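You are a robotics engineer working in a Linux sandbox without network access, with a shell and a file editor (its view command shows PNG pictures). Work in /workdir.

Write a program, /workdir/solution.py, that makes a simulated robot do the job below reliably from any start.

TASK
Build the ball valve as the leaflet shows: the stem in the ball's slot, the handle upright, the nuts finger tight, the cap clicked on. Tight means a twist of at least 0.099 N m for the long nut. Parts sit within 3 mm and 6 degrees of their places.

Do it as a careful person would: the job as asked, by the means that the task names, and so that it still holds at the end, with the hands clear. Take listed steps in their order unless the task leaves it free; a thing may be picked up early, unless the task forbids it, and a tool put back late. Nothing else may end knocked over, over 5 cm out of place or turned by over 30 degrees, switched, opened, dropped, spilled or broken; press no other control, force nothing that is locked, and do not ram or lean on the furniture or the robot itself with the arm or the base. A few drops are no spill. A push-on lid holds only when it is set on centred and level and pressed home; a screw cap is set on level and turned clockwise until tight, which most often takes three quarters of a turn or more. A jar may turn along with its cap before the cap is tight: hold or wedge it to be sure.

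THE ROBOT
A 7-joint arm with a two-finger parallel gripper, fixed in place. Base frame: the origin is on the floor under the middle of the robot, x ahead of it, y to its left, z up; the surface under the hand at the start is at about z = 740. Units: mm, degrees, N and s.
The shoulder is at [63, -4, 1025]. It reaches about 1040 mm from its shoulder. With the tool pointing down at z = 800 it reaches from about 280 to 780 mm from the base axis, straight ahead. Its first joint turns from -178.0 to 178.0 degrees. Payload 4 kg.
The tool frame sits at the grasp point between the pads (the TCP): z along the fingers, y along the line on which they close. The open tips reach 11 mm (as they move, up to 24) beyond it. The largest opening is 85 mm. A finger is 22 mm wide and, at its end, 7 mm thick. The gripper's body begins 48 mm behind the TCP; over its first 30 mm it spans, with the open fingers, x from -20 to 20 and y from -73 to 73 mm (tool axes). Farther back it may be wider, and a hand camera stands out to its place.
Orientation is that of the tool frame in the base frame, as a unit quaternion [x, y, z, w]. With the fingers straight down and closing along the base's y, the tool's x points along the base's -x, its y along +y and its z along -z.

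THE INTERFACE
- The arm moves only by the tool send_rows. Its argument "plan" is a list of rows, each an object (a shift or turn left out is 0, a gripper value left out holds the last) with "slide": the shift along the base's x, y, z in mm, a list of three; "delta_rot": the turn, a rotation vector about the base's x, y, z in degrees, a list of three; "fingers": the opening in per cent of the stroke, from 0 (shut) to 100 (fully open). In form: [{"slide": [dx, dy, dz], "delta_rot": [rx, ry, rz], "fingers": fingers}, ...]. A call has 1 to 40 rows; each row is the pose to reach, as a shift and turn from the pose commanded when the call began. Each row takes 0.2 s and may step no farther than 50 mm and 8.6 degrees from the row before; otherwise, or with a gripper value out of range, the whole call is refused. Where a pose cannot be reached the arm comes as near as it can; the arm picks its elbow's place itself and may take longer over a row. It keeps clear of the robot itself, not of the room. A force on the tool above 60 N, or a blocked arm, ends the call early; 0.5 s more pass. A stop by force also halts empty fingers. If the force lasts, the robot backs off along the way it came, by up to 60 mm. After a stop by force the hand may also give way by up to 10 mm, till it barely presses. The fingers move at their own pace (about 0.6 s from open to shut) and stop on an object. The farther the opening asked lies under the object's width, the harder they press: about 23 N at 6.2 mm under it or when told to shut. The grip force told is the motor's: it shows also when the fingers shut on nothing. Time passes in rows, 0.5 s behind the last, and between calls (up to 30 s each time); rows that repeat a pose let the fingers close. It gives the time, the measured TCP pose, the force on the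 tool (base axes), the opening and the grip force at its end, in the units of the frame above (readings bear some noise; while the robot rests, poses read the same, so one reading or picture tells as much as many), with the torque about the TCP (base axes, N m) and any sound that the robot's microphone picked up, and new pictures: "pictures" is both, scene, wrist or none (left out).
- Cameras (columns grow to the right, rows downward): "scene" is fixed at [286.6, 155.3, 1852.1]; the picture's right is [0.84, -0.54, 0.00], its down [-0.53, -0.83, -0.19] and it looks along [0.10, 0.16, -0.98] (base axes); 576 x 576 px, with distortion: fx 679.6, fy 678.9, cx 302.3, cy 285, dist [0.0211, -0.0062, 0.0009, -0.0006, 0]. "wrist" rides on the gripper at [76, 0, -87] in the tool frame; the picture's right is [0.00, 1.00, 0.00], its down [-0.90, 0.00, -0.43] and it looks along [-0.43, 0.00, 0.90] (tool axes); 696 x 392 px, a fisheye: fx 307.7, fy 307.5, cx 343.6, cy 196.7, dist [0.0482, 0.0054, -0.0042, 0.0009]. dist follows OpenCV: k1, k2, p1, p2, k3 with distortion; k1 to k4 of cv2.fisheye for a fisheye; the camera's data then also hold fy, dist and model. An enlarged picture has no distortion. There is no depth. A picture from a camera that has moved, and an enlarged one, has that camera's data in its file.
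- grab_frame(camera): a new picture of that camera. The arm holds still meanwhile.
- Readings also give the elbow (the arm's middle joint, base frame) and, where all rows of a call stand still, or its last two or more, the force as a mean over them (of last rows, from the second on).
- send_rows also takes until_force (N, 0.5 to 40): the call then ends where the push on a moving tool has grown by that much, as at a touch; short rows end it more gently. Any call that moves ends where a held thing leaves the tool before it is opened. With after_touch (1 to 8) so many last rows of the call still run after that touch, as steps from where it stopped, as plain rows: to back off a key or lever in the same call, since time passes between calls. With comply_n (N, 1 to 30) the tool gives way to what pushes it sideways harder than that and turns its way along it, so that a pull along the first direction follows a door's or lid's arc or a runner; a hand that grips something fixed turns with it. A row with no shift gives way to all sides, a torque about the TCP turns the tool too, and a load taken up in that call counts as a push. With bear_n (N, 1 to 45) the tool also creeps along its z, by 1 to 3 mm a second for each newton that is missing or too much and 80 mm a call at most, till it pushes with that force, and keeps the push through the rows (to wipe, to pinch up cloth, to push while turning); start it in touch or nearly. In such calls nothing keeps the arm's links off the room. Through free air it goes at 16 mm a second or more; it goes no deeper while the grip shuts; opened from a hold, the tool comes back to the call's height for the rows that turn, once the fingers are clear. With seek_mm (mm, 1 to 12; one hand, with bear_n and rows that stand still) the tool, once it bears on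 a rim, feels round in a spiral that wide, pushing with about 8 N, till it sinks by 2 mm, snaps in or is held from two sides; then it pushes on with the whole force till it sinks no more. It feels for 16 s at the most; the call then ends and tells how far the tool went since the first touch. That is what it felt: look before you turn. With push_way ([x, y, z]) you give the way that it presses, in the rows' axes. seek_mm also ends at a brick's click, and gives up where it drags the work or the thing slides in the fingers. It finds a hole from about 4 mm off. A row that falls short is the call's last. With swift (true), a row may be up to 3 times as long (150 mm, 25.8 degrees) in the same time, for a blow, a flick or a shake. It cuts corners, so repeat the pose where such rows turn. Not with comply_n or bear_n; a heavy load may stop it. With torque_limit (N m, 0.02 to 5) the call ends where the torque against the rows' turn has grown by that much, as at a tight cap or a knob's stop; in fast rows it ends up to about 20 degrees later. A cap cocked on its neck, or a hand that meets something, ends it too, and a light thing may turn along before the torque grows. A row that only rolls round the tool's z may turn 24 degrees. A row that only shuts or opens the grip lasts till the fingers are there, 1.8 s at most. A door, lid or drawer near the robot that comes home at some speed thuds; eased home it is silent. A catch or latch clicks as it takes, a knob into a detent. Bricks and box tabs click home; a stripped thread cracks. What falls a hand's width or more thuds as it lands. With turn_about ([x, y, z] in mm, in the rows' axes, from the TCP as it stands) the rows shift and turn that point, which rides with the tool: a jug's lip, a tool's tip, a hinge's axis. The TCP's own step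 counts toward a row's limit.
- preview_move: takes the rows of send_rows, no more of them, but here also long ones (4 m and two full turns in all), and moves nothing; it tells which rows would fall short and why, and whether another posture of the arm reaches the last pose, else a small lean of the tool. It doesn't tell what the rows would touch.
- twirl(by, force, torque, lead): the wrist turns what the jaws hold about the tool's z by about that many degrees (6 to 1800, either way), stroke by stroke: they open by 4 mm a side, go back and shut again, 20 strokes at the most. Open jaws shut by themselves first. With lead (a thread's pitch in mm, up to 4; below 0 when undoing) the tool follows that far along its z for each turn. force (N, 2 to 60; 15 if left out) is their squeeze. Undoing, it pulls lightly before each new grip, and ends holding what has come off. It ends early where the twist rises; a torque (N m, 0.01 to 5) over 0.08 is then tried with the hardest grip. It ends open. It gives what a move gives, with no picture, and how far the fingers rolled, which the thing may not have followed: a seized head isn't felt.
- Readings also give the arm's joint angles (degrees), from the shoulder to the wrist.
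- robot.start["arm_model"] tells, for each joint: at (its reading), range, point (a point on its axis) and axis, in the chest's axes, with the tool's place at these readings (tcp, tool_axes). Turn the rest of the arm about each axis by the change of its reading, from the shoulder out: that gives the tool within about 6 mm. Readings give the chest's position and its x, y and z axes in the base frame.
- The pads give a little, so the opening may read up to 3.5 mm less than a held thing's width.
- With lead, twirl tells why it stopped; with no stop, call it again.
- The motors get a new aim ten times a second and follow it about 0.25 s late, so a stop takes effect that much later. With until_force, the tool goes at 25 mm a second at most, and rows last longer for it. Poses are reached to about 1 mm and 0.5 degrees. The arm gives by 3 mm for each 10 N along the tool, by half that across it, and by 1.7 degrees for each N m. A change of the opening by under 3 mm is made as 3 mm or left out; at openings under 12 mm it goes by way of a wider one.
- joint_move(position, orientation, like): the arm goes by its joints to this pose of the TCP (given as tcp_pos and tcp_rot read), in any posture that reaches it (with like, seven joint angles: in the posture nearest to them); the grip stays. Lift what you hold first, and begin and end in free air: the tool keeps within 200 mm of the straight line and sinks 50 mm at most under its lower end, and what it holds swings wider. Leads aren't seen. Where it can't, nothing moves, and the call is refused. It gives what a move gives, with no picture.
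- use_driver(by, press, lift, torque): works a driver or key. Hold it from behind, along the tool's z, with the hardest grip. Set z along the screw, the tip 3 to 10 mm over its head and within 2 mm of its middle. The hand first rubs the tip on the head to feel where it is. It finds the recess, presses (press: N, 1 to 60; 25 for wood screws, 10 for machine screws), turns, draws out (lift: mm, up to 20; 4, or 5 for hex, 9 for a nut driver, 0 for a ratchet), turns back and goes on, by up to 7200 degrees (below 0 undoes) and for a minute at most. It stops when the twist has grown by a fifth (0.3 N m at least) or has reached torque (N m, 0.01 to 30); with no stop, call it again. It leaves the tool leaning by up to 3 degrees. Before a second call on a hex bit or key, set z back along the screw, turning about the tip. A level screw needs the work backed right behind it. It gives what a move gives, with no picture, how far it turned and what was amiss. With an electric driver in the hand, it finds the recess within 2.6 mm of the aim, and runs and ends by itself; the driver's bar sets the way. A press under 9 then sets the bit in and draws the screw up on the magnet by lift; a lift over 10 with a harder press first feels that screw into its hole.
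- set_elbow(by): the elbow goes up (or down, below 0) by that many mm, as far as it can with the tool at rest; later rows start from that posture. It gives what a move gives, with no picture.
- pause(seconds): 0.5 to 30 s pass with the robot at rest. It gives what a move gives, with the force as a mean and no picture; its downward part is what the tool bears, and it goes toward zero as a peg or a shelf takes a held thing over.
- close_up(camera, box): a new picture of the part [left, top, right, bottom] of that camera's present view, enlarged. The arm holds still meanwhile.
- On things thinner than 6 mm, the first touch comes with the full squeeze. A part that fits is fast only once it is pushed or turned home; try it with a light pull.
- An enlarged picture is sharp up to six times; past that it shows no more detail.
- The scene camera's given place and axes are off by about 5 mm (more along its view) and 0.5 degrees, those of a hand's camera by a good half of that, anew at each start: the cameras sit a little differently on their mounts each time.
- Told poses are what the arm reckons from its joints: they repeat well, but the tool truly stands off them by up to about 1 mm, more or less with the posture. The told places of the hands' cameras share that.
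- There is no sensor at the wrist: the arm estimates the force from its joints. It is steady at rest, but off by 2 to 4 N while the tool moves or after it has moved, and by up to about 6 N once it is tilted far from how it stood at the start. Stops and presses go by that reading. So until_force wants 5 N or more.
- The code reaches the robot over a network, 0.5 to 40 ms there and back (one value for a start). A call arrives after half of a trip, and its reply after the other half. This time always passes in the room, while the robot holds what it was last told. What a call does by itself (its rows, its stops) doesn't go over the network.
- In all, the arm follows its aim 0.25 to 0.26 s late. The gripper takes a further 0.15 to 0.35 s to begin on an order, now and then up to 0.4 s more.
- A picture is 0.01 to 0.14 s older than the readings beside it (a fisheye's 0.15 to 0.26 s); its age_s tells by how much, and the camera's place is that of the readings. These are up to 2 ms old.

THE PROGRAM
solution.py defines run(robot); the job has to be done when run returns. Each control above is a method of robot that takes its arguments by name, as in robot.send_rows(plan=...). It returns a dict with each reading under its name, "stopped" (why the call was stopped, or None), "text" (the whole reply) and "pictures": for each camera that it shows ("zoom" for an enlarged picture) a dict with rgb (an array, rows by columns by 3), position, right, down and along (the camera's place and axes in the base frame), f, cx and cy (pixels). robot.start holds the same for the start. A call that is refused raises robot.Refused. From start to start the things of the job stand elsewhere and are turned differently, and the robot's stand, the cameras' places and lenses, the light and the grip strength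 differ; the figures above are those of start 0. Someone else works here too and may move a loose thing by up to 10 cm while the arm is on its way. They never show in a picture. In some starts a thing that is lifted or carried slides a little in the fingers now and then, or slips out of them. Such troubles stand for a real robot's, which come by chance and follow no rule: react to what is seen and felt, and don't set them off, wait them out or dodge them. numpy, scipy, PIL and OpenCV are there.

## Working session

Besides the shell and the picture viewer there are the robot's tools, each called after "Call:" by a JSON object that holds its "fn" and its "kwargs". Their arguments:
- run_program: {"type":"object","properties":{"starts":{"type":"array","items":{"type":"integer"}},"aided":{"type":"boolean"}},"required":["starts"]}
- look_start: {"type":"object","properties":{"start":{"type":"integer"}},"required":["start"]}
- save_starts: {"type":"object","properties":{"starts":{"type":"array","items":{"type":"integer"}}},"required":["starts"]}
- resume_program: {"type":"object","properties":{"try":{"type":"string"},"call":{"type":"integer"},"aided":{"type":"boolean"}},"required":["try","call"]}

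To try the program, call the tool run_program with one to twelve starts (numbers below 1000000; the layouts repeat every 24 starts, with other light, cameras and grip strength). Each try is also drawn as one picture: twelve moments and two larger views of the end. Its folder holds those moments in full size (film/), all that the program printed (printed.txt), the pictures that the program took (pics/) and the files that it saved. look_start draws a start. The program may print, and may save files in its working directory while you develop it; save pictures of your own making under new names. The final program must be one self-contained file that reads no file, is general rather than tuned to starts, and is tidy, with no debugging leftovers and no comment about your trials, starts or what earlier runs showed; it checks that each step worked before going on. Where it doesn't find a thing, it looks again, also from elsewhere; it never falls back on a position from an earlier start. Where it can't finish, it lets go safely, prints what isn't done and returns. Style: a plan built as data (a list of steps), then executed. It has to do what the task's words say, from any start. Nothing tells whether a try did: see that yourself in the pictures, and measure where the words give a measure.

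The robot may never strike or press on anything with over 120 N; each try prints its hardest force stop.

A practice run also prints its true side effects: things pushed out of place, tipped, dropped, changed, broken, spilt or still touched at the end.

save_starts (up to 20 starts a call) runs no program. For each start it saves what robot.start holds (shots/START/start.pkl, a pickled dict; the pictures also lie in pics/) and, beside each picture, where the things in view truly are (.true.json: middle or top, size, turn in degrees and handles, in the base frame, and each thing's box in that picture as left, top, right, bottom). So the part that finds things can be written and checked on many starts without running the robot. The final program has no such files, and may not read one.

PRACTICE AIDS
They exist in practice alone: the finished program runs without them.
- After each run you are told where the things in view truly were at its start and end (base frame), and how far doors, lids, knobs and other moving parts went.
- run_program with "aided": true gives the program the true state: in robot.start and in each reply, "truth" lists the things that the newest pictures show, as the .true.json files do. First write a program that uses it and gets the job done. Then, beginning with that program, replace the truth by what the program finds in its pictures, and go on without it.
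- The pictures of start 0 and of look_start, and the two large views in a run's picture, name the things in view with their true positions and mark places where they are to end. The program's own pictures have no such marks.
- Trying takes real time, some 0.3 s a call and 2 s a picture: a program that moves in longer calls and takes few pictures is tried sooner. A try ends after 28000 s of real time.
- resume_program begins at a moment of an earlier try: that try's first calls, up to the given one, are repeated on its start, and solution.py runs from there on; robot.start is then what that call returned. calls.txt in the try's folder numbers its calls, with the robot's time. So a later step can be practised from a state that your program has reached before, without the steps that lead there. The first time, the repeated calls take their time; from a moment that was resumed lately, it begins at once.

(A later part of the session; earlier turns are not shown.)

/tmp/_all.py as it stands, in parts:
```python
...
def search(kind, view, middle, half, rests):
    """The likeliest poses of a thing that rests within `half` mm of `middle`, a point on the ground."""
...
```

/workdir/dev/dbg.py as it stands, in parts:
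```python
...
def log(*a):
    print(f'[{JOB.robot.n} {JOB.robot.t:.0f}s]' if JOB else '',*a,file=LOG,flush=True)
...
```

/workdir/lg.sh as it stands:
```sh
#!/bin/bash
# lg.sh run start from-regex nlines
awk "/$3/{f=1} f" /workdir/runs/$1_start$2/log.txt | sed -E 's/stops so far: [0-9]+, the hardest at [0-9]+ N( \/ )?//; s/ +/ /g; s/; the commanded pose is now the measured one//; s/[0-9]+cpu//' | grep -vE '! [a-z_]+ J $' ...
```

Call:
{"fn": "run_program", "kwargs": {"starts": [66,61,48,55,58,65,51,63], "aided": true}}

```text
start 66: the program ran to its end; ended at 2505 s after 1248 calls; force stops 0; side effects: none; picture: runs/029_start66/film.png
truly, at the start (base frame, mm): body seal middle [708.0, -317.0, 755.0], turned -135.0 degrees; body seal middle [762.0, -254.0, 755.0], turned -136.0 degrees; ball seat middle [649.0, -362.0, 746.0], turned -67.0 degrees; ball seat middle [681.0, -208.0, 745.0], turned -117.0 degrees; slotted ball middle [582.0, -232.0, 756.0], turned 33.0 degrees; centre body middle [428.0, -313.0, 763.0], turned -121.0 degrees; upper valve end middle [803.0, -95.0, 755.0], turned -173.0 degrees; stud washer middle [400.0, -565.0, 747.0], turned -124.0 degrees; stud washer middle [438.0, -594.0, 755.0], turned -135.0 degrees; stud washer middle [350.0, -625.0, 747.0], turned -139.0 degrees; stud washer middle [410.0, -610.0, 747.0], turned -124.0 degrees; valve stem middle [357.0, -439.0, 752.0], turned -135.0 degrees; gland ring middle [322.0, -477.0, 757.0], turned -135.0 degrees; wing handle middle [286.0, -513.0, 781.0], turned -135.0 degrees; long nut middle [300.0, -710.0, 746.0], turned 116.0 degrees; long nut middle [147.0, -590.0, 746.0], turned -49.0 degrees
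truly, at the end (base frame, mm): ball seat middle [541.0, -400.0, 820.0], turned -121.0 degrees; slotted ball middle [542.0, -399.0, 803.0], turned -136.0 degrees; centre body middle [538.0, -396.0, 804.0], turned -135.0 degrees; upper valve end middle [542.0, -399.0, 836.0], turned 45.0 degrees; stud washer middle [541.0, -440.0, 838.0], turned -35.0 degrees; stud washer middle [541.0, -358.0, 838.0], turned -78.0 degrees; stud washer middle [500.0, -399.0, 838.0], turned 105.0 degrees; valve stem middle [509.0, -367.0, 802.0], turned -135.0 degrees; gland ring middle [322.0, -477.0, 757.0], turned -135.0 degrees; wing handle middle [286.0, -513.0, 781.0], turned -135.0 degrees; long nut middle [582.0, -400.0, 851.0], turned 42.0 degrees; long nut middle [567.0, -384.0, 843.0], turned 48.0 degrees; long nut middle [616.0, -459.0, 746.0], turned -118.0 degrees; long nut middle [630.0, -364.0, 751.0], turned -53.0 degrees; stem cap middle [263.0, -559.0, 754.0], turned -129.0 degrees
lower seat, cup up: the seat has slid in the fingers
lower seat, cup up: something lies where the seat was to be put down
centre body: the body has been moved
stem: the fingers did not get hold of the stem
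upper seal: the fingers did not get hold of the seal
washer 2: the fingers did not get hold of the washer
washer 3: the washer slipped out of the fingers
washer 3: the fingers did not get hold of the washer
washer 4: the fingers did not get hold of the washer
nut 1: the nut slipped out of the fingers
nut 1: the nut slipped out of the fingers
nut 1: the nut cannot be gripped where it lies
nut 1: the nut cannot be gripped where it lies
nut 2: the nut cannot be gripped where it lies
nut 2: the nut cannot be gripped where it lies
nut 2: the nut cannot be gripped where it lies
nut 2: the nut cannot be gripped where it lies
nut 2: the nut cannot be gripped where it lies
nut 2: the nut cannot be gripped where it lies
nut 2: the nut cannot be gripped where it lies
nut 2: the nut cannot be gripped where it lies
nut 2: the nut cannot be gripped where it lies
nut 2: the nut cannot be gripped where it lies
nut 2: the nut cannot be gripped where it lies
nut 2: the nut cannot be gripped where it lies
nut 2: the nut cannot be gripped where it lies
nut 2: the nut cannot be gripped where it lies
nut 2: the nut cannot be gripped where it lies
nut 2: the nut cannot be gripped where it lies
nut 2: the nut cannot be gripped where it lies
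nut 2: the nut cannot be gripped where it lies
nut 2: the nut cannot be gripped where it lies
nut 2: the nut cannot be gripped where it lies
Not done: nut 2; nut 3; nut 4; nut 1 to 0.12 N m; nut 2 to 0.12 N m; nut 3 to 0.12 N m; nut 4 to 0.12 N m; nut 1 to 0.16 N m; nut 2 to 0.16 N m; nut 3 to 0.16 N m; nut 4 to 0.16 N m; gland ring; handle, upright; cap, clicked on; take the hand away

start 61: the program ran to its end; ended at 2692 s after 1177 calls; force stops 0; side effects: none; picture: runs/029_start61/film.png
truly, at the start (base frame, mm): body seal middle [580.0, 222.0, 755.0], turned -94.0 degrees; body seal middle [575.0, 304.0, 755.0], turned -90.0 degrees; ball seat middle [349.0, -65.0, 746.0], turned -109.0 degrees; ball seat middle [443.0, 277.0, 745.0], turned -85.0 degrees; slotted ball middle [390.0, 83.0, 756.0], turned 170.0 degrees; centre body middle [351.0, 209.0, 763.0], turned 152.0 degrees; upper valve end middle [490.0, 373.0, 755.0], turned -1.0 degrees; stud washer middle [560.0, -125.0, 747.0], turned -96.0 degrees; stud washer middle [580.0, -160.0, 755.0], turned -90.0 degrees; stud washer middle [540.0, -179.0, 747.0], turned -81.0 degrees; stud washer middle [553.0, -243.0, 747.0], turned -107.0 degrees; valve stem middle [400.0, -123.0, 752.0], turned -93.0 degrees; gland ring middle [415.0, -159.0, 757.0], turned -90.0 degrees; wing handle middle [415.0, -211.0, 781.0], turned -90.0 degrees; long nut middle [484.0, 207.0, 746.0], turned -58.0 degrees; long nut middle [419.0, -394.0, 746.0], turned -30.0 degrees
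truly, at the end (base frame, mm): ball seat middle [516.0, 50.0, 820.0], turned -90.0 degrees; slotted ball middle [517.0, 50.0, 803.0], turned -90.0 degrees; centre body middle [511.0, 49.0, 804.0], turned -90.0 degrees; upper valve end middle [516.0, 50.0, 836.0], turned -90.0 degrees; stud washer middle [544.0, 79.0, 838.0], turned 34.0 degrees; stud washer middle [544.0, 20.0, 838.0], turned 30.0 degrees; stud washer middle [486.0, 21.0, 838.0], turned -13.0 degrees; stud washer middle [486.0, 78.0, 838.0], turned -18.0 degrees; valve stem middle [472.0, 49.0, 802.0], turned -90.0 degrees; gland ring middle [464.0, 49.0, 802.0], turned 90.0 degrees; wing handle middle [455.0, 50.0, 801.0], turned 90.0 degrees; long nut middle [544.0, 79.0, 851.0], turned 129.0 degrees; long nut middle [486.0, 21.0, 851.0], turned -44.0 degrees; long nut middle [486.0, 79.0, 851.0], turned -109.0 degrees; long nut middle [544.0, 21.0, 851.0], turned 68.0 degrees; stem cap middle [443.0, 49.0, 801.0], turned -89.0 degrees
washer 1: the fingers did not get hold of the washer
The valve is built.

start 48: the program ran to its end; ended at 3909 s after 1745 calls; force stops 0; side effects: none; picture: runs/029_start48/film.png
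truly, at the start (base frame, mm): body seal middle [358.0, 597.0, 755.0], turned -47.0 degrees; body seal middle [298.0, 658.0, 755.0], turned -47.0 degrees; ball seat middle [316.0, 405.0, 746.0], turned 109.0 degrees; ball seat middle [294.0, 495.0, 745.0], turned -65.0 degrees; slotted ball middle [218.0, 387.0, 756.0], turned -95.0 degrees; centre body middle [361.0, 214.0, 763.0], turned -112.0 degrees; upper valve end middle [99.0, 509.0, 755.0], turned -144.0 degrees; stud washer middle [601.0, 357.0, 747.0], turned -44.0 degrees; stud washer middle [629.0, 332.0, 755.0], turned -45.0 degrees; stud washer middle [650.0, 255.0, 747.0], turned -40.0 degrees; stud washer middle [615.0, 289.0, 747.0], turned -15.0 degrees; valve stem middle [472.0, 250.0, 752.0], turned -45.0 degrees; gland ring middle [512.0, 216.0, 757.0], turned -45.0 degrees; wing handle middle [549.0, 180.0, 781.0], turned -45.0 degrees; long nut middle [778.0, 226.0, 746.0], turned -43.0 degrees; long nut middle [536.0, 469.0, 746.0], turned 174.0 degrees
truly, at the end (base frame, mm): body seal middle [435.0, 435.0, 779.0], turned -84.0 degrees; centre body middle [432.0, 432.0, 804.0], turned -45.0 degrees; upper valve end middle [435.0, 435.0, 836.0], turned 135.0 degrees; stud washer middle [434.0, 394.0, 838.0], turned 43.0 degrees; stud washer middle [394.0, 434.0, 838.0], turned 56.0 degrees; stud washer middle [476.0, 435.0, 838.0], turned 86.0 degrees; stud washer middle [435.0, 477.0, 838.0], turned 59.0 degrees; valve stem middle [403.0, 403.0, 802.0], turned -45.0 degrees; gland ring middle [512.0, 216.0, 757.0], turned -45.0 degrees; wing handle middle [549.0, 180.0, 781.0], turned -45.0 degrees; long nut middle [476.0, 435.0, 851.0], turned 133.0 degrees; long nut middle [435.0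, 476.0, 851.0], turned 131.0 degrees; long nut middle [435.0, 394.0, 851.0], turned -29.0 degrees; long nut middle [414.0, 464.0, 843.0], turned 132.0 degrees; stem cap middle [591.0, 156.0, 754.0], turned -43.0 degrees; ball valve leaflet middle [666.0, 532.0, 873.0], turned -45.0 degrees
washer 3: the fingers did not get hold of the washer
washer 4: the fingers did not get hold of the washer
washer 4: the fingers did not get hold of the washer
washer 4: the fingers did not get hold of the washer
washer 4: the fingers did not get hold of the washer
washer 4: the fingers did not get hold of the washer
washer 4: the fingers did not get hold of the washer
nut 1: the nut slipped out of the fingers
nut 3: the nut slipped out of the fingers
nut 4: no nut was found
nut 4: no nut was found
nut 4: no nut was found
nut 4: no nut was found
nut 4: no nut was found
nut 4: no nut was found
nut 4: no nut was found
nut 4: no nut was found
nut 4: no nut was found
nut 4: no nut was found
nut 4: no nut was found
nut 4: no nut was found
nut 4: no nut was found
nut 4: no nut was found
nut 4: no nut was found
nut 4: no nut was found
nut 4: no nut was found
nut 4: no nut was found
nut 4: no nut was found
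nut 4: no nut was found
Not done: nut 4; nut 1 to 0.12 N m; nut 2 to 0.12 N m; nut 3 to 0.12 N m; nut 4 to 0.12 N m; nut 1 to 0.16 N m; nut 2 to 0.16 N m; nut 3 to 0.16 N m; nut 4 to 0.16 N m; gland ring; handle, upright; cap, clicked on; take the hand away

start 55: the program ran to its end; ended at 667 s after 425 calls; force stops 0; side effects: bv seat is still touched; picture: runs/029_start55/film.png
truly, at the start (base frame, mm): body seal middle [317.0, 566.0, 755.0], turned -45.0 degrees; body seal middle [262.0, 622.0, 755.0], turned -45.0 degrees; ball seat middle [266.0, 338.0, 746.0], turned 101.0 degrees; ball seat middle [225.0, 409.0, 745.0], turned -46.0 degrees; slotted ball middle [290.0, 491.0, 756.0], turned -86.0 degrees; centre body middle [353.0, 250.0, 763.0], turned -115.0 degrees; upper valve end middle [97.0, 509.0, 755.0], turned 125.0 degrees; stud washer middle [559.0, 332.0, 755.0], turned -45.0 degrees; stud washer middle [567.0, 286.0, 747.0], turned -42.0 degrees; stud washer middle [530.0, 295.0, 747.0], turned -50.0 degrees; stud washer middle [665.0, 226.0, 755.0], turned -45.0 degrees; valve stem middle [450.0, 202.0, 752.0], turned -45.0 degrees; gland ring middle [477.0, 181.0, 757.0], turned -45.0 degrees; wing handle middle [513.0, 144.0, 781.0], turned -45.0 degrees; long nut middle [367.0, 132.0, 746.0], turned -137.0 degrees; long nut middle [589.0, 54.0, 746.0], turned 90.0 degrees
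truly, at the end (base frame, mm): body seal middle [400.0, 400.0, 779.0], turned -70.0 degrees; body seal middle [262.0, 622.0, 755.0], turned -45.0 degrees; ball seat middle [400.0, 400.0, 786.0], turned 95.0 degrees; ball seat middle [13.0, 577.0, 761.0], turned 167.0 degrees; slotted ball middle [400.0, 401.0, 803.0], turned -46.0 degrees; centre body middle [396.0, 397.0, 804.0], turned -46.0 degrees; upper valve end middle [97.0, 509.0, 755.0], turned 125.0 degrees; stud washer middle [559.0, 332.0, 755.0], turned -45.0 degrees; stud washer middle [567.0, 286.0, 747.0], turned -42.0 degrees; stud washer middle [530.0, 295.0, 747.0], turned -50.0 degrees; stud washer middle [665.0, 226.0, 755.0], turned -45.0 degrees; valve stem middle [367.0, 368.0, 802.0], turned -46.0 degrees; gland ring middle [477.0, 181.0, 757.0], turned -45.0 degrees; wing handle middle [513.0, 144.0, 781.0], turned -45.0 degrees; long nut middle [367.0, 132.0, 746.0], turned -137.0 degrees; long nut middle [589.0, 54.0, 746.0], turned 90.0 degrees
pper seat, cup down: something lies where the seat was to be put down
upper seat, cup down: something lies where the seat was to be put down
upper seat, cup down: something lies where the seat was to be put down
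upper seat, cup down: something lies where the seat was to be put down
upper seat, cup down: something lies where the seat was to be put down
upper seat, cup down: something lies where the seat was to be put down
upper seat, cup down: something lies where the seat was to be put down
upper seat, cup down: something lies where the seat was to be put down
upper seat, cup down: something lies where the seat was to be put down
upper seat, cup down: something lies where the seat was to be put down
upper seat, cup down: something lies where the seat was to be put down
take the hand away: something lies where the seat was to be put down
take the hand away: something lies where the seat was to be put down
take the hand away: something lies where the seat was to be put down
take the hand away: something lies where the seat was to be put down
take the hand away: something lies where the seat was to be put down
take the hand away: something lies where the seat was to be put down
take the hand away: something lies where the seat was to be put down
take the hand away: something lies where the seat was to be put down
take the hand away: something lies where the seat was to be put down
take the hand away: something lies where the seat was to be put down
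take the hand away: something lies where the seat was to be put down
take the hand away: something lies where the seat was to be put down
take the hand away: something lies where the seat was to be put down
take the hand away: something lies where the seat was to be put down
take the hand away: something lies where the seat was to be put down
take the hand away: something lies where the seat was to be put down
take the hand away: something lies where the seat was to be put down
take the hand away: something lies where the seat was to be put down
take the hand away: something lies where the seat was to be put down
take the hand away: something lies where the seat was to be put down
Not done: upper seat, cup down; upper seal; upper end; washer 1; washer 2; washer 3; washer 4; nut 1; nut 2; nut 3; nut 4; nut 1 to 0.12 N m; nut 2 to 0.12 N m; nut 3 to 0.12 N m; nut 4 to 0.12 N m; nut 1 to 0.16 N m; nut 2 to 0.16 N m; nut 3 to 0.16 N m; nut 4 to 0.16 N m; gland ring; handle, upright; cap, clicked on; take the hand away

start 58: the program ran to its end; ended at 2749 s after 1218 calls; force stops 0; side effects: none; picture: runs/029_start58/film.png
truly, at the start (base frame, mm): body seal middle [353.0, 602.0, 755.0], turned -45.0 degrees; body seal middle [294.0, 655.0, 755.0], turned -46.0 degrees; ball seat middle [231.0, 707.0, 746.0], turned -53.0 degrees; ball seat middle [227.0, 560.0, 745.0], turned -57.0 degrees; slotted ball middle [275.0, 364.0, 756.0], turned -72.0 degrees; centre body middle [294.0, 491.0, 763.0], turned -127.0 degrees; upper valve end middle [88.0, 606.0, 755.0], turned -51.0 degrees; stud washer middle [578.0, 319.0, 747.0], turned -30.0 degrees; stud washer middle [617.0, 296.0, 747.0], turned -47.0 degrees; stud washer middle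 [656.0, 251.0, 747.0], turned -65.0 degrees; stud washer middle [700.0, 262.0, 755.0], turned -45.0 degrees; valve stem middle [472.0, 250.0, 752.0], turned -45.0 degrees; gland ring middle [512.0, 216.0, 757.0], turned -45.0 degrees; wing handle middle [549.0, 180.0, 781.0], turned -45.0 degrees; long nut middle [440.0, 123.0, 746.0], turned -100.0 degrees; long nut middle [331.0, 320.0, 746.0], turned 62.0 degrees
truly, at the end (base frame, mm): centre body middle [432.0, 432.0, 804.0], turned -45.0 degrees; upper valve end middle [435.0, 435.0, 836.0], turned -45.0 degrees; stud washer middle [435.0, 476.0, 838.0], turned 48.0 degrees; stud washer middle [434.0, 394.0, 838.0], turned 75.0 degrees; stud washer middle [394.0, 435.0, 838.0], turned 2.0 degrees; stud washer middle [476.0, 436.0, 838.0], turned 56.0 degrees; valve stem middle [404.0, 404.0, 802.0], turned -45.0 degrees; gland ring middle [399.0, 399.0, 802.0], turned 135.0 degrees; wing handle middle [392.0, 392.0, 801.0], turned 135.0 degrees; long nut middle [435.0, 476.0, 851.0], turned -60.0 degrees; long nut middle [435.0, 394.0, 851.0], turned 6.0 degrees; long nut middle [476.0, 435.0, 851.0], turned 140.0 degrees; long nut middle [394.0, 435.0, 851.0], turned -60.0 degrees; stem cap middle [384.0, 384.0, 801.0], turned -45.0 degrees; ball valve leaflet middle [546.0, 661.0, 873.0], turned -44.0 degrees
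washer 2: the fingers did not get hold of the washer
washer 2: the fingers did not get hold of the washer
washer 3: the fingers did not get hold of the washer
washer 4: the fingers did not get hold of the washer
washer 4: the fingers did not get hold of the washer
The valve is built.

start 65: the program ran to its end; ended at 2567 s after 1336 calls; force stops 0; side effects: none; picture: runs/029_start65/film.png
truly, at the start (base frame, mm): body seal middle [721.0, 270.0, 755.0], turned -95.0 degrees; body seal middle [718.0, 355.0, 755.0], turned -83.0 degrees; ball seat middle [769.0, 501.0, 746.0], turned -148.0 degrees; ball seat middle [625.0, 327.0, 745.0], turned -95.0 degrees; slotted ball middle [559.0, 480.0, 756.0], turned -90.0 degrees; centre body middle [525.0, 276.0, 763.0], turned 105.0 degrees; upper valve end middle [534.0, 385.0, 755.0], turned -90.0 degrees; stud washer middle [696.0, -60.0, 747.0], turned -94.0 degrees; stud washer middle [731.0, -111.0, 755.0], turned -90.0 degrees; stud washer middle [730.0, -160.0, 755.0], turned -90.0 degrees; stud washer middle [732.0, -196.0, 747.0], turned -84.0 degrees; valve stem middle [550.0, -76.0, 752.0], turned -89.0 degrees; gland ring middle [565.0, -109.0, 757.0], turned -90.0 degrees; wing handle middle [565.0, -161.0, 781.0], turned -90.0 degrees; long nut middle [789.0, -4.0, 746.0], turned 60.0 degrees; long nut middle [515.0, 34.0, 746.0], turned -166.0 degrees
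truly, at the end (base frame, mm): centre body middle [661.0, 100.0, 804.0], turned -90.0 degrees; upper valve end middle [665.0, 100.0, 836.0], turned 180.0 degrees; stud washer middle [695.0, 71.0, 838.0], turned 88.0 degrees; stud washer middle [694.0, 128.0, 838.0], turned -29.0 degrees; stud washer middle [666.0, 131.0, 838.0], turned 119.0 degrees; stud washer middle [636.0, 129.0, 838.0], turned -170.0 degrees; valve stem middle [622.0, 100.0, 802.0], turned -90.0 degrees; gland ring middle [565.0, -109.0, 757.0], turned -90.0 degrees; wing handle middle [565.0, -161.0, 781.0], turned -90.0 degrees; long nut middle [789.0, -4.0, 746.0], turned 60.0 degrees; long nut middle [515.0, 34.0, 746.0], turned -166.0 degrees; long nut middle [569.0, 106.0, 746.0], turned -20.0 degrees; long nut middle [735.0, 1.0, 746.0], turned -130.0 degrees; stem cap middle [567.0, -215.0, 754.0], turned -87.0 degrees
upper seal: the fingers did not get hold of the seal
washer 1: the fingers did not get hold of the washer
washer 3: the fingers did not get hold of the washer
washer 3: the washer slipped out of the fingers
washer 3: the fingers did not get hold of the washer
washer 4: no washer was found
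washer 4: no washer was found
washer 4: no washer was found
washer 4: no washer was found
washer 4: no washer was found
washer 4: no washer was found
washer 4: no washer was found
washer 4: no washer was found
washer 4: no washer was found
washer 4: no washer was found
washer 4: no washer was found
washer 4: no washer was found
washer 4: no washer was found
washer 4: no washer was found
washer 4: no washer was found
washer 4: no washer was found
washer 4: no washer was found
washer 4: no washer was found
washer 4: no washer was found
washer 4: no washer was found
Not done: washer 4; nut 1; nut 2; nut 3; nut 4; nut 1 to 0.12 N m; nut 2 to 0.12 N m; nut 3 to 0.12 N m; nut 4 to 0.12 N m; nut 1 to 0.16 N m; nut 2 to 0.16 N m; nut 3 to 0.16 N m; nut 4 to 0.16 N m; gland ring; handle, upright; cap, clicked on; take the hand away

start 51: the program ran to its end; ended at 3696 s after 1675 calls; force stops 0; side effects: none; picture: runs/029_start51/film.png
truly, at the start (base frame, mm): body seal middle [318.0, 700.0, 755.0], turned -42.0 degrees; body seal middle [261.0, 763.0, 755.0], turned -42.0 degrees; ball seat middle [505.0, 587.0, 746.0], turned -146.0 degrees; ball seat middle [202.0, 627.0, 745.0], turned -33.0 degrees; slotted ball middle [143.0, 583.0, 756.0], turned -128.0 degrees; centre body middle [237.0, 458.0, 763.0], turned -81.0 degrees; upper valve end middle [88.0, 704.0, 755.0], turned -15.0 degrees; stud washer middle [559.0, 474.0, 755.0], turned -45.0 degrees; stud washer middle [600.0, 370.0, 747.0], turned -46.0 degrees; stud washer middle [612.0, 411.0, 747.0], turned -34.0 degrees; stud washer middle [651.0, 378.0, 747.0], turned -39.0 degrees; valve stem middle [436.0, 356.0, 752.0], turned -45.0 degrees; gland ring middle [477.0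, 322.0, 757.0], turned -45.0 degrees; wing handle middle [513.0, 286.0, 781.0], turned -45.0 degrees; long nut middle [538.0, 356.0, 746.0], turned -174.0 degrees; long nut middle [642.0, 206.0, 746.0], turned 133.0 degrees
truly, at the end (base frame, mm): body seal middle [400.0, 541.0, 779.0], turned -85.0 degrees; ball seat middle [400.0, 542.0, 820.0], turned -47.0 degrees; slotted ball middle [400.0, 542.0, 803.0], turned -44.0 degrees; centre body middle [397.0, 538.0, 804.0], turned -45.0 degrees; upper valve end middle [400.0, 542.0, 836.0], turned -45.0 degrees; stud washer middle [440.0, 541.0, 838.0], turned 55.0 degrees; stud washer middle [400.0, 582.0, 838.0], turned 15.0 degrees; stud washer middle [358.0, 541.0, 838.0], turned 86.0 degrees; stud washer middle [400.0, 500.0, 838.0], turned -130.0 degrees; valve stem middle [369.0, 510.0, 802.0], turned -45.0 degrees; gland ring middle [477.0, 322.0, 757.0], turned -45.0 degrees; wing handle middle [513.0, 286.0, 781.0], turned -45.0 degrees; long nut middle [379.0, 570.0, 843.0], turned 57.0 degrees; long nut middle [400.0, 500.0, 851.0], turned -146.0 degrees; long nut middle [441.0, 541.0, 851.0], turned -41.0 degrees; long nut middle [400.0, 582.0, 851.0], turned 70.0 degrees
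lower seat, cup up: the seat has been moved
washer 4: the fingers did not get hold of the washer
nut 1: the nut slipped out of the fingers
nut 3: the fingers met something beside the nut
nut 4: no nut was found
nut 4: no nut was found
nut 4: no nut was found
nut 4: no nut was found
nut 4: no nut was found
nut 4: no nut was found
nut 4: no nut was found
nut 4: no nut was found
nut 4: no nut was found
nut 4: no nut was found
nut 4: no nut was found
nut 4: no nut was found
nut 4: no nut was found
nut 4: no nut was found
nut 4: no nut was found
nut 4: no nut was found
nut 4: no nut was found
nut 4: no nut was found
nut 4: no nut was found
nut 4: no nut was found
Not done: nut 4; nut 1 to 0.12 N m; nut 2 to 0.12 N m; nut 3 to 0.12 N m; nut 4 to 0.12 N m; nut 1 to 0.16 N m; nut 2 to 0.16 N m; nut 3 to 0.16 N m; nut 4 to 0.16 N m; gland ring; handle, upright; cap, clicked on; take the hand away

start 63: the program ran to its end; ended at 3258 s after 1562 calls; force stops 0; side effects: none; picture: runs/029_start63/film.png
truly, at the start (base frame, mm): body seal middle [353.0, 602.0, 755.0], turned -45.0 degrees; body seal middle [292.0, 655.0, 755.0], turned -44.0 degrees; ball seat middle [316.0, 307.0, 746.0], turned -119.0 degrees; ball seat middle [210.0, 562.0, 745.0], turned -70.0 degrees; slotted ball middle [364.0, 796.0, 756.0], turned -170.0 degrees; centre body middle [305.0, 450.0, 763.0], turned 169.0 degrees; upper valve end middle [124.0, 505.0, 755.0], turned -130.0 degrees; stud washer middle [591.0, 366.0, 755.0], turned -41.0 degrees; stud washer middle [633.0, 258.0, 747.0], turned -41.0 degrees; stud washer middle [608.0, 311.0, 747.0], turned -47.0 degrees; stud washer middle [665.0, 274.0, 747.0], turned -50.0 degrees; valve stem middle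 [472.0, 250.0, 752.0], turned -45.0 degrees; gland ring middle [512.0, 216.0, 757.0], turned -45.0 degrees; wing handle middle [549.0, 180.0, 781.0], turned -45.0 degrees; long nut middle [488.0, 534.0, 746.0], turned -54.0 degrees; long nut middle [642.0, 147.0, 746.0], turned -56.0 degrees
truly, at the end (base frame, mm): 
lower seal: the seal slipped out of the fingers
upper seal: the seal slipped out of the fingers
washer 4: the fingers did not get hold of the washer
nut 1: the nut slipped out of the fingers
nut 3: the nut cannot be gripped as it has to be
handle, upright: the handle slipped out of the fingers
handle, upright: the fingers did not get hold of the handle
handle, upright: the fingers did not get hold of the handle
handle, upright: the fingers did not get hold of the handle
handle, upright: the fingers did not get hold of the handle
handle, upright: the fingers did not get hold of the handle
handle, upright: the fingers did not get hold of the handle
handle, upright: the fingers did not get hold of the handle
handle, upright: the fingers did not get hold of the handle
handle, upright: the fingers did not get hold of the handle
handle, upright: the fingers did not get hold of the handle
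handle, upright: the fingers did not get hold of the handle
handle, upright: the fingers did not get hold of the handle
handle, upright: the fingers did not get hold of the handle
handle, upright: the fingers did not get hold of the handle
handle, upright: the fingers did not get hold of the handle
handle, upright: the fingers did not get hold of the handle
handle, upright: the fingers did not get hold of the handle
handle, upright: the fingers did not get hold of the handle
handle, upright: the fingers did not get hold of the handle
Not done: handle, upright; cap, clicked on; take the hand away
```

```bash
cd /workdir; for s in 66 48 51 63; do echo "-- $s"; grep -B6 "SETBACK the nut slipped" runs/029_start$s/log.txt | sed -E 's/ +/ /g; s/; the commanded.*//; s/stopped in //; s/[0-9]+cpu//' | cut -c1-175 | head -16; done
```

```text
-- 66
[875 1447s] guarded end off [-0.2 -0.7 1.9] F [ 0.2 -4.32 6.99] part [ -50.2 -150.9 12.5]
[880 1452s] spot nut [0.85]  s136
[883 1456s] measure nut 0.66 [ -51. -151.9 12. -0. -0.1 134.6] fits [0.8, 0.8, 0.8, 0.8, 0.8, 0.8, 0.8, 0.77] true-est [ 0.63 1.14 -0.29] tilt 180 yaw 164  s137
[883 1456s] plan_fit w13 s-2 o23 pick yaw 105 tilt 0 roll -89 -> [-29. 29. 110.7] yaw 90 tilt 0 roll -98 
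[893 1468s] pick g35.8 0.71 moved [ 0. 0.1 0. -0. 0. -0. ] op 12.9 carry [ 0.46 0. -1.29] s138
[894 1470s] ! send_rows row 7: the held thing left the tool
[894 1470s] SETBACK the nut slipped out of the fingers
--
[957 1576s] guarded end off [ 0.1 0.5 -0. ] F [-0.71 -2.69 2.7 ] part [ -49.9 -149.5 10.5]
[962 1582s] spot nut [0.85, 0.13]  s150
[965 1585s] measure nut 0.6 [ -50.6 -150.8 12. -0. -0.1 134.3] fits [0.77, 0.77, 0.77, 0.77, 0.77, 0.77, 0.77, 0.7] true-est [ 22.09 160.49 91.95] tilt 84 yaw -178  s151
[965 1585s] plan_fit w13 s-2 o23 pick yaw 104 tilt 0 roll -89 -> [-29. 29. 110.7] yaw 90 tilt 0 roll -98 
[975 1598s] pick g37.0 0.73 moved [0. 0.3 0. 0. 0. 0. ] op 12.9 carry [ 0.15 0. -0.58] s152
[976 1600s] ! send_rows heard: thud / row 7: the held thing left the tool
[976 1600s] SETBACK the nut slipped out of the fingers
-- 48
[804 1363s] guarded end off [ 0.6 -0.2 1.7] F [0.29 2.25 7.3 ] part [ -49.4 -150.2 12.3]
[809 1369s] spot nut [0.8, 0.12]  s120
[812 1373s] measure nut 0.59 [ -49. -150.7 12. 0.1 -0. 75. ] fits [0.77, 0.77, 0.76, 0.76, 0.76, 0.77, 0.77, 0.76] true-est [ 95.9 247.36 -5.46] tilt 90 yaw -141  s121
[812 1373s] plan_fit w13 s-2 o23 pick yaw 105 tilt 0 roll -87 -> [-29. 29. 110.7] yaw 90 tilt -0 roll -97 
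[822 1386s] pick g34.9 0.7 moved [ 0.2 0. 0. -0. 0. -0. ] op 12.9 carry [-0.71 0. -0.69] s122
[823 1388s] ! send_rows row 7: the held thing left the tool
[823 1388s] SETBACK the nut slipped out of the fingers
--
[1020 2121s] measure nut 0.64 [ 50.6 -150. 6.5 76.1 57.5 57.6] fits [0.7, 0.7, 0.7, 0.67, 0.7, 0.68, 0.69, 0.67] true-est [-0.36 1.26 -0.31] tilt 90 yaw 142  s153
[1020 2121s] plan_fit None 
[1020 2121s] plan_fit w13 s-2 o23 pick yaw 105 tilt 0 roll -87 -> [ 29. 29. 110.7] yaw 90 tilt -0 roll -91 
[1020 2121s] plan_aside w15 s5.5 o25 pick yaw -106 tilt 40 roll 52 -> [ -50. -150. 12.] yaw 75 tilt -50 roll -140 
[1032 2141s] pick g42.4 0.74 moved [ 0.4 -0.1 -0. -0. -0. 0. ] op 14.7 carry [-0.21 0. -0.4 ] s154
[1033 2143s] ! send_rows row 8: the held thing left the tool
[1033 2143s] SETBACK the nut slipped out of the fingers
-- 51
[751 1238s] guarded end off [0.2 0.2 0.4] F [-4.38 1.71 7.1 ] part [ -49.8 -149.7 10.9]
[756 1244s] spot nut [0.81, 0.14, 0.12]  s115
[759 1247s] measure nut 0.6 [ -49.3 -149.7 12. -0.1 0.1 44.9] fits [0.78, 0.78, 0.4, 0.78, 0.78, 0.78, 0.79, 0.76] true-est [-0.86 0.04 -0.03] tilt 0 yaw 75  s116
[759 1247s] plan_fit w13 s-2 o23 pick yaw 75 tilt 0 roll -127 -> [-29. 29. 110.7] yaw 90 tilt -0 roll -105 
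[769 1258s] pick g24.8 0.73 moved [-0.1 0. -0. 0. 0. 0. ] op 12.8 carry [-0.29 0. -1.23] s117
[770 1261s] ! send_rows row 7: the held thing left the tool
[770 1261s] SETBACK the nut slipped out of the fingers
-- 63
[781 1260s] spot nut [0.83]  s122
[784 1265s] measure nut 0.78 [ 77.2 -80.7 5.2 67.2 72.2 72.3] fits [0.8, 0.8, 0.29, 0.8, 0.79, 0.8, 0.79, 0.8] true-est [-108.45 187.57 0.2 ] tilt 90 yaw -9  s123
[784 1265s] plan_fit None 
[784 1265s] plan_fit w13 s-2 o23 pick yaw -105 tilt 0 roll 72 -> [-29. 29. 110.7] yaw -150 tilt -0 roll 23 
[784 1265s] plan_aside w15 s5.5 o25 pick yaw 94 tilt 40 roll -60 -> [ 25. -150. 12.] yaw -75 tilt -50 roll 130 
[794 1282s] ! send_rows row 2: the held thing left the tool
[794 1282s] pick SETBACK the nut slipped out of the fingers [0.75] s124
[794 1282s] SETBACK the nut slipped out of the fingers
```

```bash
cd /workdir; ./lg.sh 029 55 "== 6 " 34 190; echo; ./lg.sh 029 66 "== 2 " 24 190
```

```text
[277 457s] == 6 upper seat, cup down
[277 457s] NEG
[288 480s] inspect seat None [0.26, 0.39, 0.38] coat [1. 0.69] [ 0. 0. 0. 0. 0. -0.] true-est [ -0.07 1.34 -34.68] tilt 0 yaw 140 s043
[291 482s] spot seat [0.84]  s044
[294 486s] measure seat 0.79 [-130.1 -116.1 5.4 166.4 68.6 0. ] fits [0.85, 0.85, 0.38, 0.7, 0.79] true-est [-0.08 0.09 -1.17] tilt 180 yaw -1  s045
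[294 486s] plan_fit w41.8 s-1 o51.8 pick yaw -35 tilt 0 roll 122 -> [-0. 0. 80.] yaw -70 tilt -0 roll 105 
[304 497s] pick g36.4 0.87 moved [ 0.2 -0.2 0. 0. -0. -0. ] op 42.0 carry [ 1.01 0. -0.5 ] s046
[307 500s] line_up firm 0.11 [ 1. -0.1 0. -0. -0. -0. ] slid 0.23 [ 6.4 -0.4 -3.4 0.2 2.2 0. ] onto 0.65 [-0.1 -0. 0. -0. ] op 41.2 s047
[308 501s] SETBACK the seat has slid in the fingers
[310 504s] guarded STOP off [-0.6 0.4 17.4] F [0.71 0.99 0.2 ] part [-150.5 -49.5 21.4]
[311 506s] guarded STOP off [-0.6 0.6 17.4] F [-0.07 0.21 0.2 ] part [-150.5 -49.4 21.4]
[313 509s] guarded STOP off [-0.1 -0.1 17.5] F [-0.57 -0.57 -0.5 ] part [-150.1 -75.2 21.6]
[314 510s] guarded STOP off [-0. -0.2 17.5] F [-0.07 -0.21 -0.9 ] part [-150.1 -75.3 21.6]
[316 513s] guarded STOP off [ 0. -0.5 17.4] F [-0.85 -0.42 0.9 ] part [-149.9 -100.5 21.4]
[317 514s] guarded STOP off [-0. -0.5 17.4] F [-1.2 -0.92 0.3 ] part [-150. -100.4 21.4]
[319 517s] guarded STOP off [ 0.5 0.4 17.4] F [-0.64 -0.07 1.6 ] part [ -99.5 -124.6 21.4]
[320 518s] guarded STOP off [ 0.4 0.5 17.4] F [0.07 1.34 0.8 ] part [ -99.7 -124.5 21.4]
[322 521s] guarded STOP off [-0.6 -0.1 17.3] F [-1.34 0.5 0.1 ] part [-125.5 -125. 21.4]
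[323 522s] guarded STOP off [-0.6 -0.1 17.3] F [ 0.35 0.21 -0.3 ] part [-125.5 -125. 21.4]
[325 525s] guarded STOP off [-0. 0.1 17.1] F [-0.14 -0.99 1.6 ] part [-150. -125. 21.2]
[326 526s] guarded STOP off [-0. 0.1 17.1] F [ 0.64 -0.92 -0.4 ] part [-150.1 -125. 21.2]
[328 529s] guarded STOP off [ 0.2 -0.1 17.1] F [ 0.28 -0.14 0.9 ] part [-174.9 -100.1 21.2]
[329 530s] guarded STOP off [ 0.1 -0.2 17.1] F [ 1.48 -0.64 1.4 ] part [-175. -100.1 21.2]
[331 533s] guarded STOP off [ 0.1 0.1 17.2] F [0.07 0.07 0.8 ] part [-174.8 -75. 21.2]
[332 534s] guarded STOP off [ 0. 0.2 17.2] F [0.14 0.28 0.7 ] part [-174.9 -74.9 21.2]
[334 537s] guarded STOP off [ 0.2 0.6 17. ] F [-0.21 0.21 0.6 ] part [-174.8 -49.4 21. ]
[335 538s] guarded STOP off [ 0.1 0.4 17. ] F [ 0.28 -0.57 0.8 ] part [-174.9 -49.5 21. ]
[337 541s] guarded STOP off [-0.2 -0.3 17. ] F [-0.35 -1.06 0.6 ] part [-200.1 -50.3 21.1]
[338 542s] guarded STOP off [-0.2 -0.3 17. ] F [-0.5 -1.63 -0.4 ] part [-200.1 -50.3 21.1]
[340 545s] guarded STOP off [ 0.4 -0.3 17. ] F [ 0.85 -1.13 1.7 ] part [-174.6 -125.3 21.1]
[341 546s] guarded STOP off [ 0.4 -0.3 17. ] F [ 0.92 -1.2 -0.5 ] part [-174.6 -125.3 21.1]
[343 549s] guarded STOP off [ 0.2 -1. 17. ] F [0.28 0. 2. ] part [-149.8 -150.9 21.1]
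[344 550s] guarded STOP off [ 0.2 -0.3 16.7] F [-0.36 -1.91 1.5 ] part [-149.8 -150.2 20.8]
[346 553s] guarded STOP off [-0.4 -0.2 17. ] F [-1.49 -0.78 1.8 ] part [-125.3 -150.3 21. ]

[97 177s] == 2 lower seat, cup up
[97 177s] NEG
[100 179s] inspect seat True [0.41] coat [1. 0.9] [ 0. -0. 1.3 3.2 -0.3 -0. ] true-est [-101.95 50.82 -39.38] tilt 0 yaw 68 s007
[104 185s] spot seat [0.83]  s008
[107 189s] measure seat 0.89 [-102.9 49.4 5.4 -0. -0.1 135. ] fits [0.91, 0.91, 0.41, 0.8, 0.9] true-est [0.93 1.44 0.47] tilt 0 yaw 68  s009
[107 189s] plan_fit w41.8 s0 o51.8 pick yaw 95 tilt 0 roll -99 -> [ 0. 0. 45.3] yaw 90 tilt 0 roll -95 
[117 201s] pick g42.5 0.93 moved [-0. -0.1 -0. -0. 0. 0. ] op 41.7 carry [-0.08 0. -0.96] s010
[120 204s] line_up firm 0.23 [-1. 0. -0. 0. -0. 0.] slid 0.59 [ -5.5 1.2 0.3 -0. -31.3 -0.1] onto 0.67 [-0. -0.1 0. -0. ] op 41.3 s011
[121 206s] SETBACK the seat has slid in the fingers
[123 210s] guarded STOP off [ 0.2 -0.3 7.7] F [-0. -1.7 0.7] part [ -99.8 -175.3 11.8]
[124 211s] guarded STOP off [-0.2 -0. 7.6] F [-0.14 -1.84 1. ] part [-100.1 -175.1 11.7]
[127 216s] guarded STOP off [-0.1 0.4 7. ] F [-1.27 -1.7 1.2 ] part [-100.2 -199.6 11. ]
[128 217s] guarded STOP off [-0.5 0.6 6.8] F [-1.49 -2.05 1.7 ] part [-100.5 -199.4 10.8]
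[130 220s] == retry 2 lower seat, cup up
[133 222s] spot seat [0.83]  s012
[136 225s] measure seat 0.83 [-101.4 -199.7 5.4 -0. -0.1 135.5] fits [0.89, 0.9, 0.39, 0.77, 0.83] true-est [0.88 1.59 0.13] tilt 0 yaw 50  s013
[136 225s] plan_fit w41.8 s0 o51.8 pick yaw 86 tilt 0 roll -115 -> [ 0. 0. 45.3] yaw 90 tilt 0 roll -95 
[146 236s] pick g38.1 0.92 moved [ 0.1 0.1 0. -0. -0. 0. ] op 42.1 carry [-0.09 0. 0.1 ] s014
[149 240s] line_up firm 0.76 [-0.6 1.3 0. -0. 0. -0. ] slid 0.57 [ 1. 1.4 0.8 -0.1 -11.8 -0. ] onto 0.68 [-0.1 -0.1 -0. 0. ] op 42.1 s015
[151 244s] guarded end off [ 0.8 -0.4 -0.1] F [-0. -1.56 0.3 ] part [ 0.7 -0.5 55.3]
[153 245s] line_up firm 0.84 [-0.8 0.3 -0. -0. -0. -0. ] slid 0.85 [-0.6 0.4 -0.3 -0.1 -0.1 -0. ] onto 0.63 [-0.2 -0.2 -0. -0. ] op 42.1 s016
[155 248s] guarded end off [-0.1 -0. 2.6] F [-0.5 -2.2 4.1] part [-0.2 -0.2 45.3]
[160 256s] inspect seat True [0.84] coat [1. 0.98] [0.1 0. 0.5 0.2 0.3 0. ] true-est [1.24 1.26 0.67] tilt 0 yaw 55 s017
[160 256s] == 3 ball, slot to the front
```

```bash
cd /workdir; ./lg.sh 029 63 "== 26 " 26 190; echo;  grep -B7 "SETBACK the seal slipped" runs/029_start63/log.txt | sed -E 's/ +/ /g; s/; the commanded.*//; s/stopped in //; s/[0-9]+cpu//' | cut -c1-175 | head -18;  grep -B5 "SETBACK the washer slipped" runs/029_start{65,66}/log.txt -h | sed -E 's/ +/ /g; s/; the commanded.*//; s/stopped in //; s/[0-9]+cpu//' | cut -c1-175 | head -18
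```

```text
[1209 2770s] == 26 handle, upright
[1209 2770s] NEG
[1222 2796s] inspect handle None [0.25, 0.15, 0.17] coat [0.85 0. ] [ 0. 0. 0. 0. -0. -0.] true-est [262.34 -39.56 -21.17] tilt 90 yaw 0 s182
[1225 2800s] spot handle [0.86, 0.13, 0.12, 0.0]  s183
[1228 2803s] measure handle 0.5 [ 258.9 -99.5 40.7 1.1 -126.9 -126.8] fits [0.66, 0.66, 0.59, 0.53] true-est [ 3.4 -0.42 0.28] tilt 90 yaw 0  s184
[1228 2803s] plan_fit w18.4 s3.7 o28.4 pick yaw -179 tilt 0 roll 25 -> [ 0. -60.4 62.1] yaw 0 tilt 0 roll 175 
[1238 2816s] pick g25.8 0.59 moved [ 2.5 -0.2 0. 0. 0. -0. ] op 18.2 carry [0.36 0. 0.18] s185
[1239 2818s] ! send_rows stopped in row 9: the held thing left the tool J 
[1239 2818s] SETBACK the handle slipped out of the fingers
[1239 2818s] == retry 26 handle, upright
[1242 2822s] spot handle []  s186
[1245 2827s] spot handle [0.67, 0.37, 0.28, 0.17, 0.0, 0.0]  s187
[1248 2832s] spot handle [0.75, 0.35, 0.16, 0.15, 0.0, 0.0]  s188
[1251 2835s] measure handle 0.62 [164.1 -43.1 4.1 -0.1 -0.1 88.3] fits [0.7, 0.7, 0.42, 0.63] true-est [ 0.7 -0.45 -0.35] tilt 180 yaw -92  s189
[1251 2835s] plan_fit None 
[1251 2835s] plan_fit w18.4 s3.7 o28.4 pick yaw -75 tilt 0 roll 105 -> [ 0. -60.4 62.1] yaw 0 tilt 0 roll 175 
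[1251 2835s] plan_aside w18.4 s3.7 o28.4 pick yaw 88 tilt 40 roll -60 -> [ 49.9 -150. 34.6] yaw -75 tilt -50 roll 133 
[1261 2852s] pick SETBACK the fingers did not get hold of the handle [0.74] s190
[1261 2852s] SETBACK the fingers did not get hold of the handle
[1261 2852s] == retry 26 handle, upright
[1265 2858s] spot handle [0.76, 0.34, 0.23, 0.15, 0.0, 0.0]  s191
[1268 2862s] measure handle 0.7 [163.8 -43.4 4.1 -0.1 -0.1 87.6] fits [0.72, 0.72, 0.72, 0.71] true-est [ 1. -0.15 -0.35] tilt 180 yaw -92  s192
[1268 2862s] plan_fit None 
[1268 2862s] plan_fit w18.4 s3.7 o28.4 pick yaw 75 tilt 0 roll -103 -> [ 0. -60.4 62.1] yaw 0 tilt 0 roll 175 
[1268 2862s] plan_aside w18.4 s3.7 o28.4 pick yaw 88 tilt 40 roll -60 -> [ 49.9 -150. 34.6] yaw 75 tilt -50 roll -132 
[1278 2876s] pick SETBACK the fingers did not get hold of the handle [0.74] s193

[39 56s] NEG
[50 108s] inspect seal None [0.23, 0.28, 0.24] coat [0.79 0. ] [ 0. 0. 0. -0. 0. 0.] true-est [-174.79 59.35 -25.07] tilt 0 yaw 0 s000
[53 113s] spot seal [0.87]  s001
[56 116s] measure seal 0.73 [-176.2 59.6 15.3 -0.1 -0.1 44.9] fits [0.88, 0.88, 0.76, 0.73] true-est [ 1.37 -0.21 -1.21] tilt 0 yaw 0  s002
[56 116s] plan_fit w7 s1.35 o17 pick yaw -85 tilt 0 roll 76 -> [ 0. 0. 39.2] yaw -90 tilt -0 roll 86 
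[66 128s] pick g24.8 0.79 moved [-0.1 0.1 -0. 0. 0. -0. ] op 6.8 carry [-0.24 0. -1.04] s003
[67 130s] ! send_rows row 5: the held thing left the tool
[67 130s] SETBACK the seal slipped out of the fingers
--
[390 630s] plan_fit None 
[390 630s] plan_fit None 
[390 630s] plan_fit None 
[390 630s] plan_fit None 
[390 630s] plan_aside w7 s1.35 o17 pick yaw -57 tilt 10 roll 100 -> [ 25. -150. 7.5] yaw 105 tilt 10 roll -70 
[400 649s] pick g8.1 0.83 moved [ 0.2 -0.2 0. 0. -0. 0. ] op 5.7 carry [-1.02 0. -3.39] s064
[401 651s] ! send_rows row 4: the held thing left the tool
[401 651s] SETBACK the seal slipped out of the fingers
[654 1065s] == retry 11 washer 3
[657 1068s] spot washer [0.67]  s100
[660 1073s] measure washer 0.65 [259.8 64.8 15. 0. 0. 81.3] fits [0.75, 0.75, 0.5, 0.74, 0.74, 0.73, 0.71, 0.66] true-est [-0.05 -0.93 0.13] tilt 0 yaw 0  s101
[660 1073s] plan_fit w17.4 s5 o27.4 pick yaw -179 tilt 0 roll 15 -> [-29. -29. 97.7] yaw -80 tilt 0 roll 87 
[670 1089s] pick g6.1 0.79 moved [-0.3 -0.6 0. -0. -0. -0. ] op 16.3 carry [0.81 0. 0.51] s102
[671 1093s] SETBACK the washer slipped out of the fingers
--
[659 1082s] measure washer 0.71 [241.1 56.6 8.4 -0. -0.1 134.2] fits [0.72, 0.54, 0.45, 0.54, 0.69, 0.72, 0.53, 0.72] true-est [ 1.29 0.57 -1.07] tilt 0 yaw 11  s102
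[659 1082s] plan_fit None 
[659 1082s] plan_fit w17.4 s5 o27.4 pick yaw -175 tilt 0 roll 22 -> [-29. -29. 97.7] yaw -80 tilt -0 roll 92 
[659 1082s] plan_aside w17.4 s1.1 o27.4 pick yaw -86 tilt 0 roll 109 -> [260. 55. 15.] yaw -75 tilt 0 roll 122 
[672 1106s] pick g3.1 0.81 moved [-0. -0.1 -0. -0. -0. 0. ] op 16.4 carry [ 0.55 0. -0.89] s103
[673 1107s] SETBACK the washer slipped out of the fingers
```

```bash
cd /workdir; nproc; grep -h "END real" runs/029_*/log.txt; cat runs/029_start{58,61}/log.txt | python3 -c "
import sys,re,collections
c=collections.Counter()
for l in sys.stdin:
    m=re.search(r'\] +(\w+).*?(\d+)cpu',l)
    if m: c[m[1]]+=int(m[2])
print(c)"
python3 - <<'EOF'
import re,glob,collections
pos=collections.defaultdict(list);neg=collections.defaultdict(list)
for f in sorted(glob.glob('/workdir/runs/029_*/log.txt')):
    n=False
    for l in open(f):
        if 'NEG' in l: n=True;continue
        m=re.search(r'inspect (\w+) (\S+) \[(.*?)\] coat \[(.*?)\] \[(.*?)\]',l)
        if m:
            a=eval('['+m[3]+']');c=float(m[4].split()[1]);k=m[1]
            s=max(a)*(c**.5 if k in('seal','ring','handle','cap') else 1)
            (neg if n else pos)[k].append((round(s,2),m[2][0]));n=False
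for k in pos: print(k,'\n  pos',' '.join(f'{a}{b}' for a,b in sorted(pos[k])),'\n  neg',' '.join(f'{a}{b}' for a,b in sorted(neg[k])[::-1][:12]))
EOF
```

```text
2
[1745 3909s] END real 5284 cpu 1207
[1675 3696s] END real 4901 cpu 1094
[425 667s] END real 929 cpu 79
[1218 2749s] END real 4058 cpu 246
[1177 2692s] END real 4095 cpu 203
[1562 3258s] END real 4485 cpu 269
[1336 2567s] END real 3522 cpu 1026
[1248 2505s] END real 3103 cpu 433
Counter({'spot': 102, 'survey': 102, 'plan_fit': 98, 'plan_aside': 81, 'measure': 33})
seal 
  pos 0.55T 0.57T 0.69T 0.72T 0.73T 0.74T 0.76T 0.77T 0.8T 0.81T 0.81T 0.81T 0.83T 0.84T 0.86T 
  neg 0.0N 0.0N 0.0N 0.0N 0.0N 0.0N 0.0N 0.0N 0.0N 0.0N 0.0N 0.0N
seat 
  pos 0.56T 0.6T 0.6T 0.61T 0.62T 0.67T 0.67T 0.7T 0.72T 0.73T 0.76T 0.78T 0.8T 0.84T 0.91T 
  neg 0.58F 0.49T 0.42T 0.41T 0.41T 0.41T 0.41T 0.41T 0.41F 0.41F 0.4N 0.39N
ball 
  pos 0.63T 0.67T 0.69T 0.71T 0.71T 0.75T 0.76T 0.78T 
  neg 0.29N 0.24N 0.22N 0.21N 0.21N 0.21N 0.19N 0.19F
body 
  pos 0.52T 0.58T 0.6T 0.6T 0.6T 0.63T 0.63T 0.65T 
  neg 0.16N 0.15N 0.15N 0.15N 0.15N 0.14N 0.14N 0.14N
stem 
  pos 0.67T 0.67T 0.68T 0.69T 0.69T 0.7T 0.74T 0.74T 
  neg 0.25N 0.24N 0.23N 0.22N 0.22N 0.22N 0.14N 0.14N
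end 
  pos 0.51T 0.59T 0.63T 0.64T 0.66T 0.68T 0.72T 
  neg 0.26N 0.26N 0.26N 0.26N 0.25N 0.24N 0.23N
washer 
  pos 0.3N 0.3N 0.58T 0.58T 0.59T 0.59T 0.6T 0.6T 0.6T 0.64T 0.64T 0.64T 0.65T 0.65T 0.66T 0.66T 0.66T 0.67T 0.67T 0.67T 0.67T 0.69T 0.69T 0.69T 0.72T 0.73T 0.74T 0.8T 0.8T 
  neg 0.39N 0.38N 0.36N 0.35N 0.33N 0.33N 0.33N 0.32N 0.32N 0.32N 0.32N 0.31N
nut 
  pos 0.16N 0.16N 0.16N 0.17N 0.17N 0.18N 0.57T 0.6T 0.61T 0.61T 0.62T 0.62T 0.63T 0.68T 0.68T 0.68T 0.72T 0.72T 0.73T 0.73T 0.74T 0.75T 0.75T 0.76T 0.77T 
  neg 0.21N 0.21N 0.19N 0.19N 0.19N 0.19N 0.19N 0.18N 0.18N 0.18N 0.17N 0.17N
ring 
  pos 0.73T 0.79T 0.86T 
  neg 0.0N 0.0N 0.0N
handle 
  pos 0.41T 0.48F 0.48T 
  neg 0.0N 0.0N 0.0N
cap 
  pos 0.44T 0.53T 
  neg 0.0N 0.0N
```

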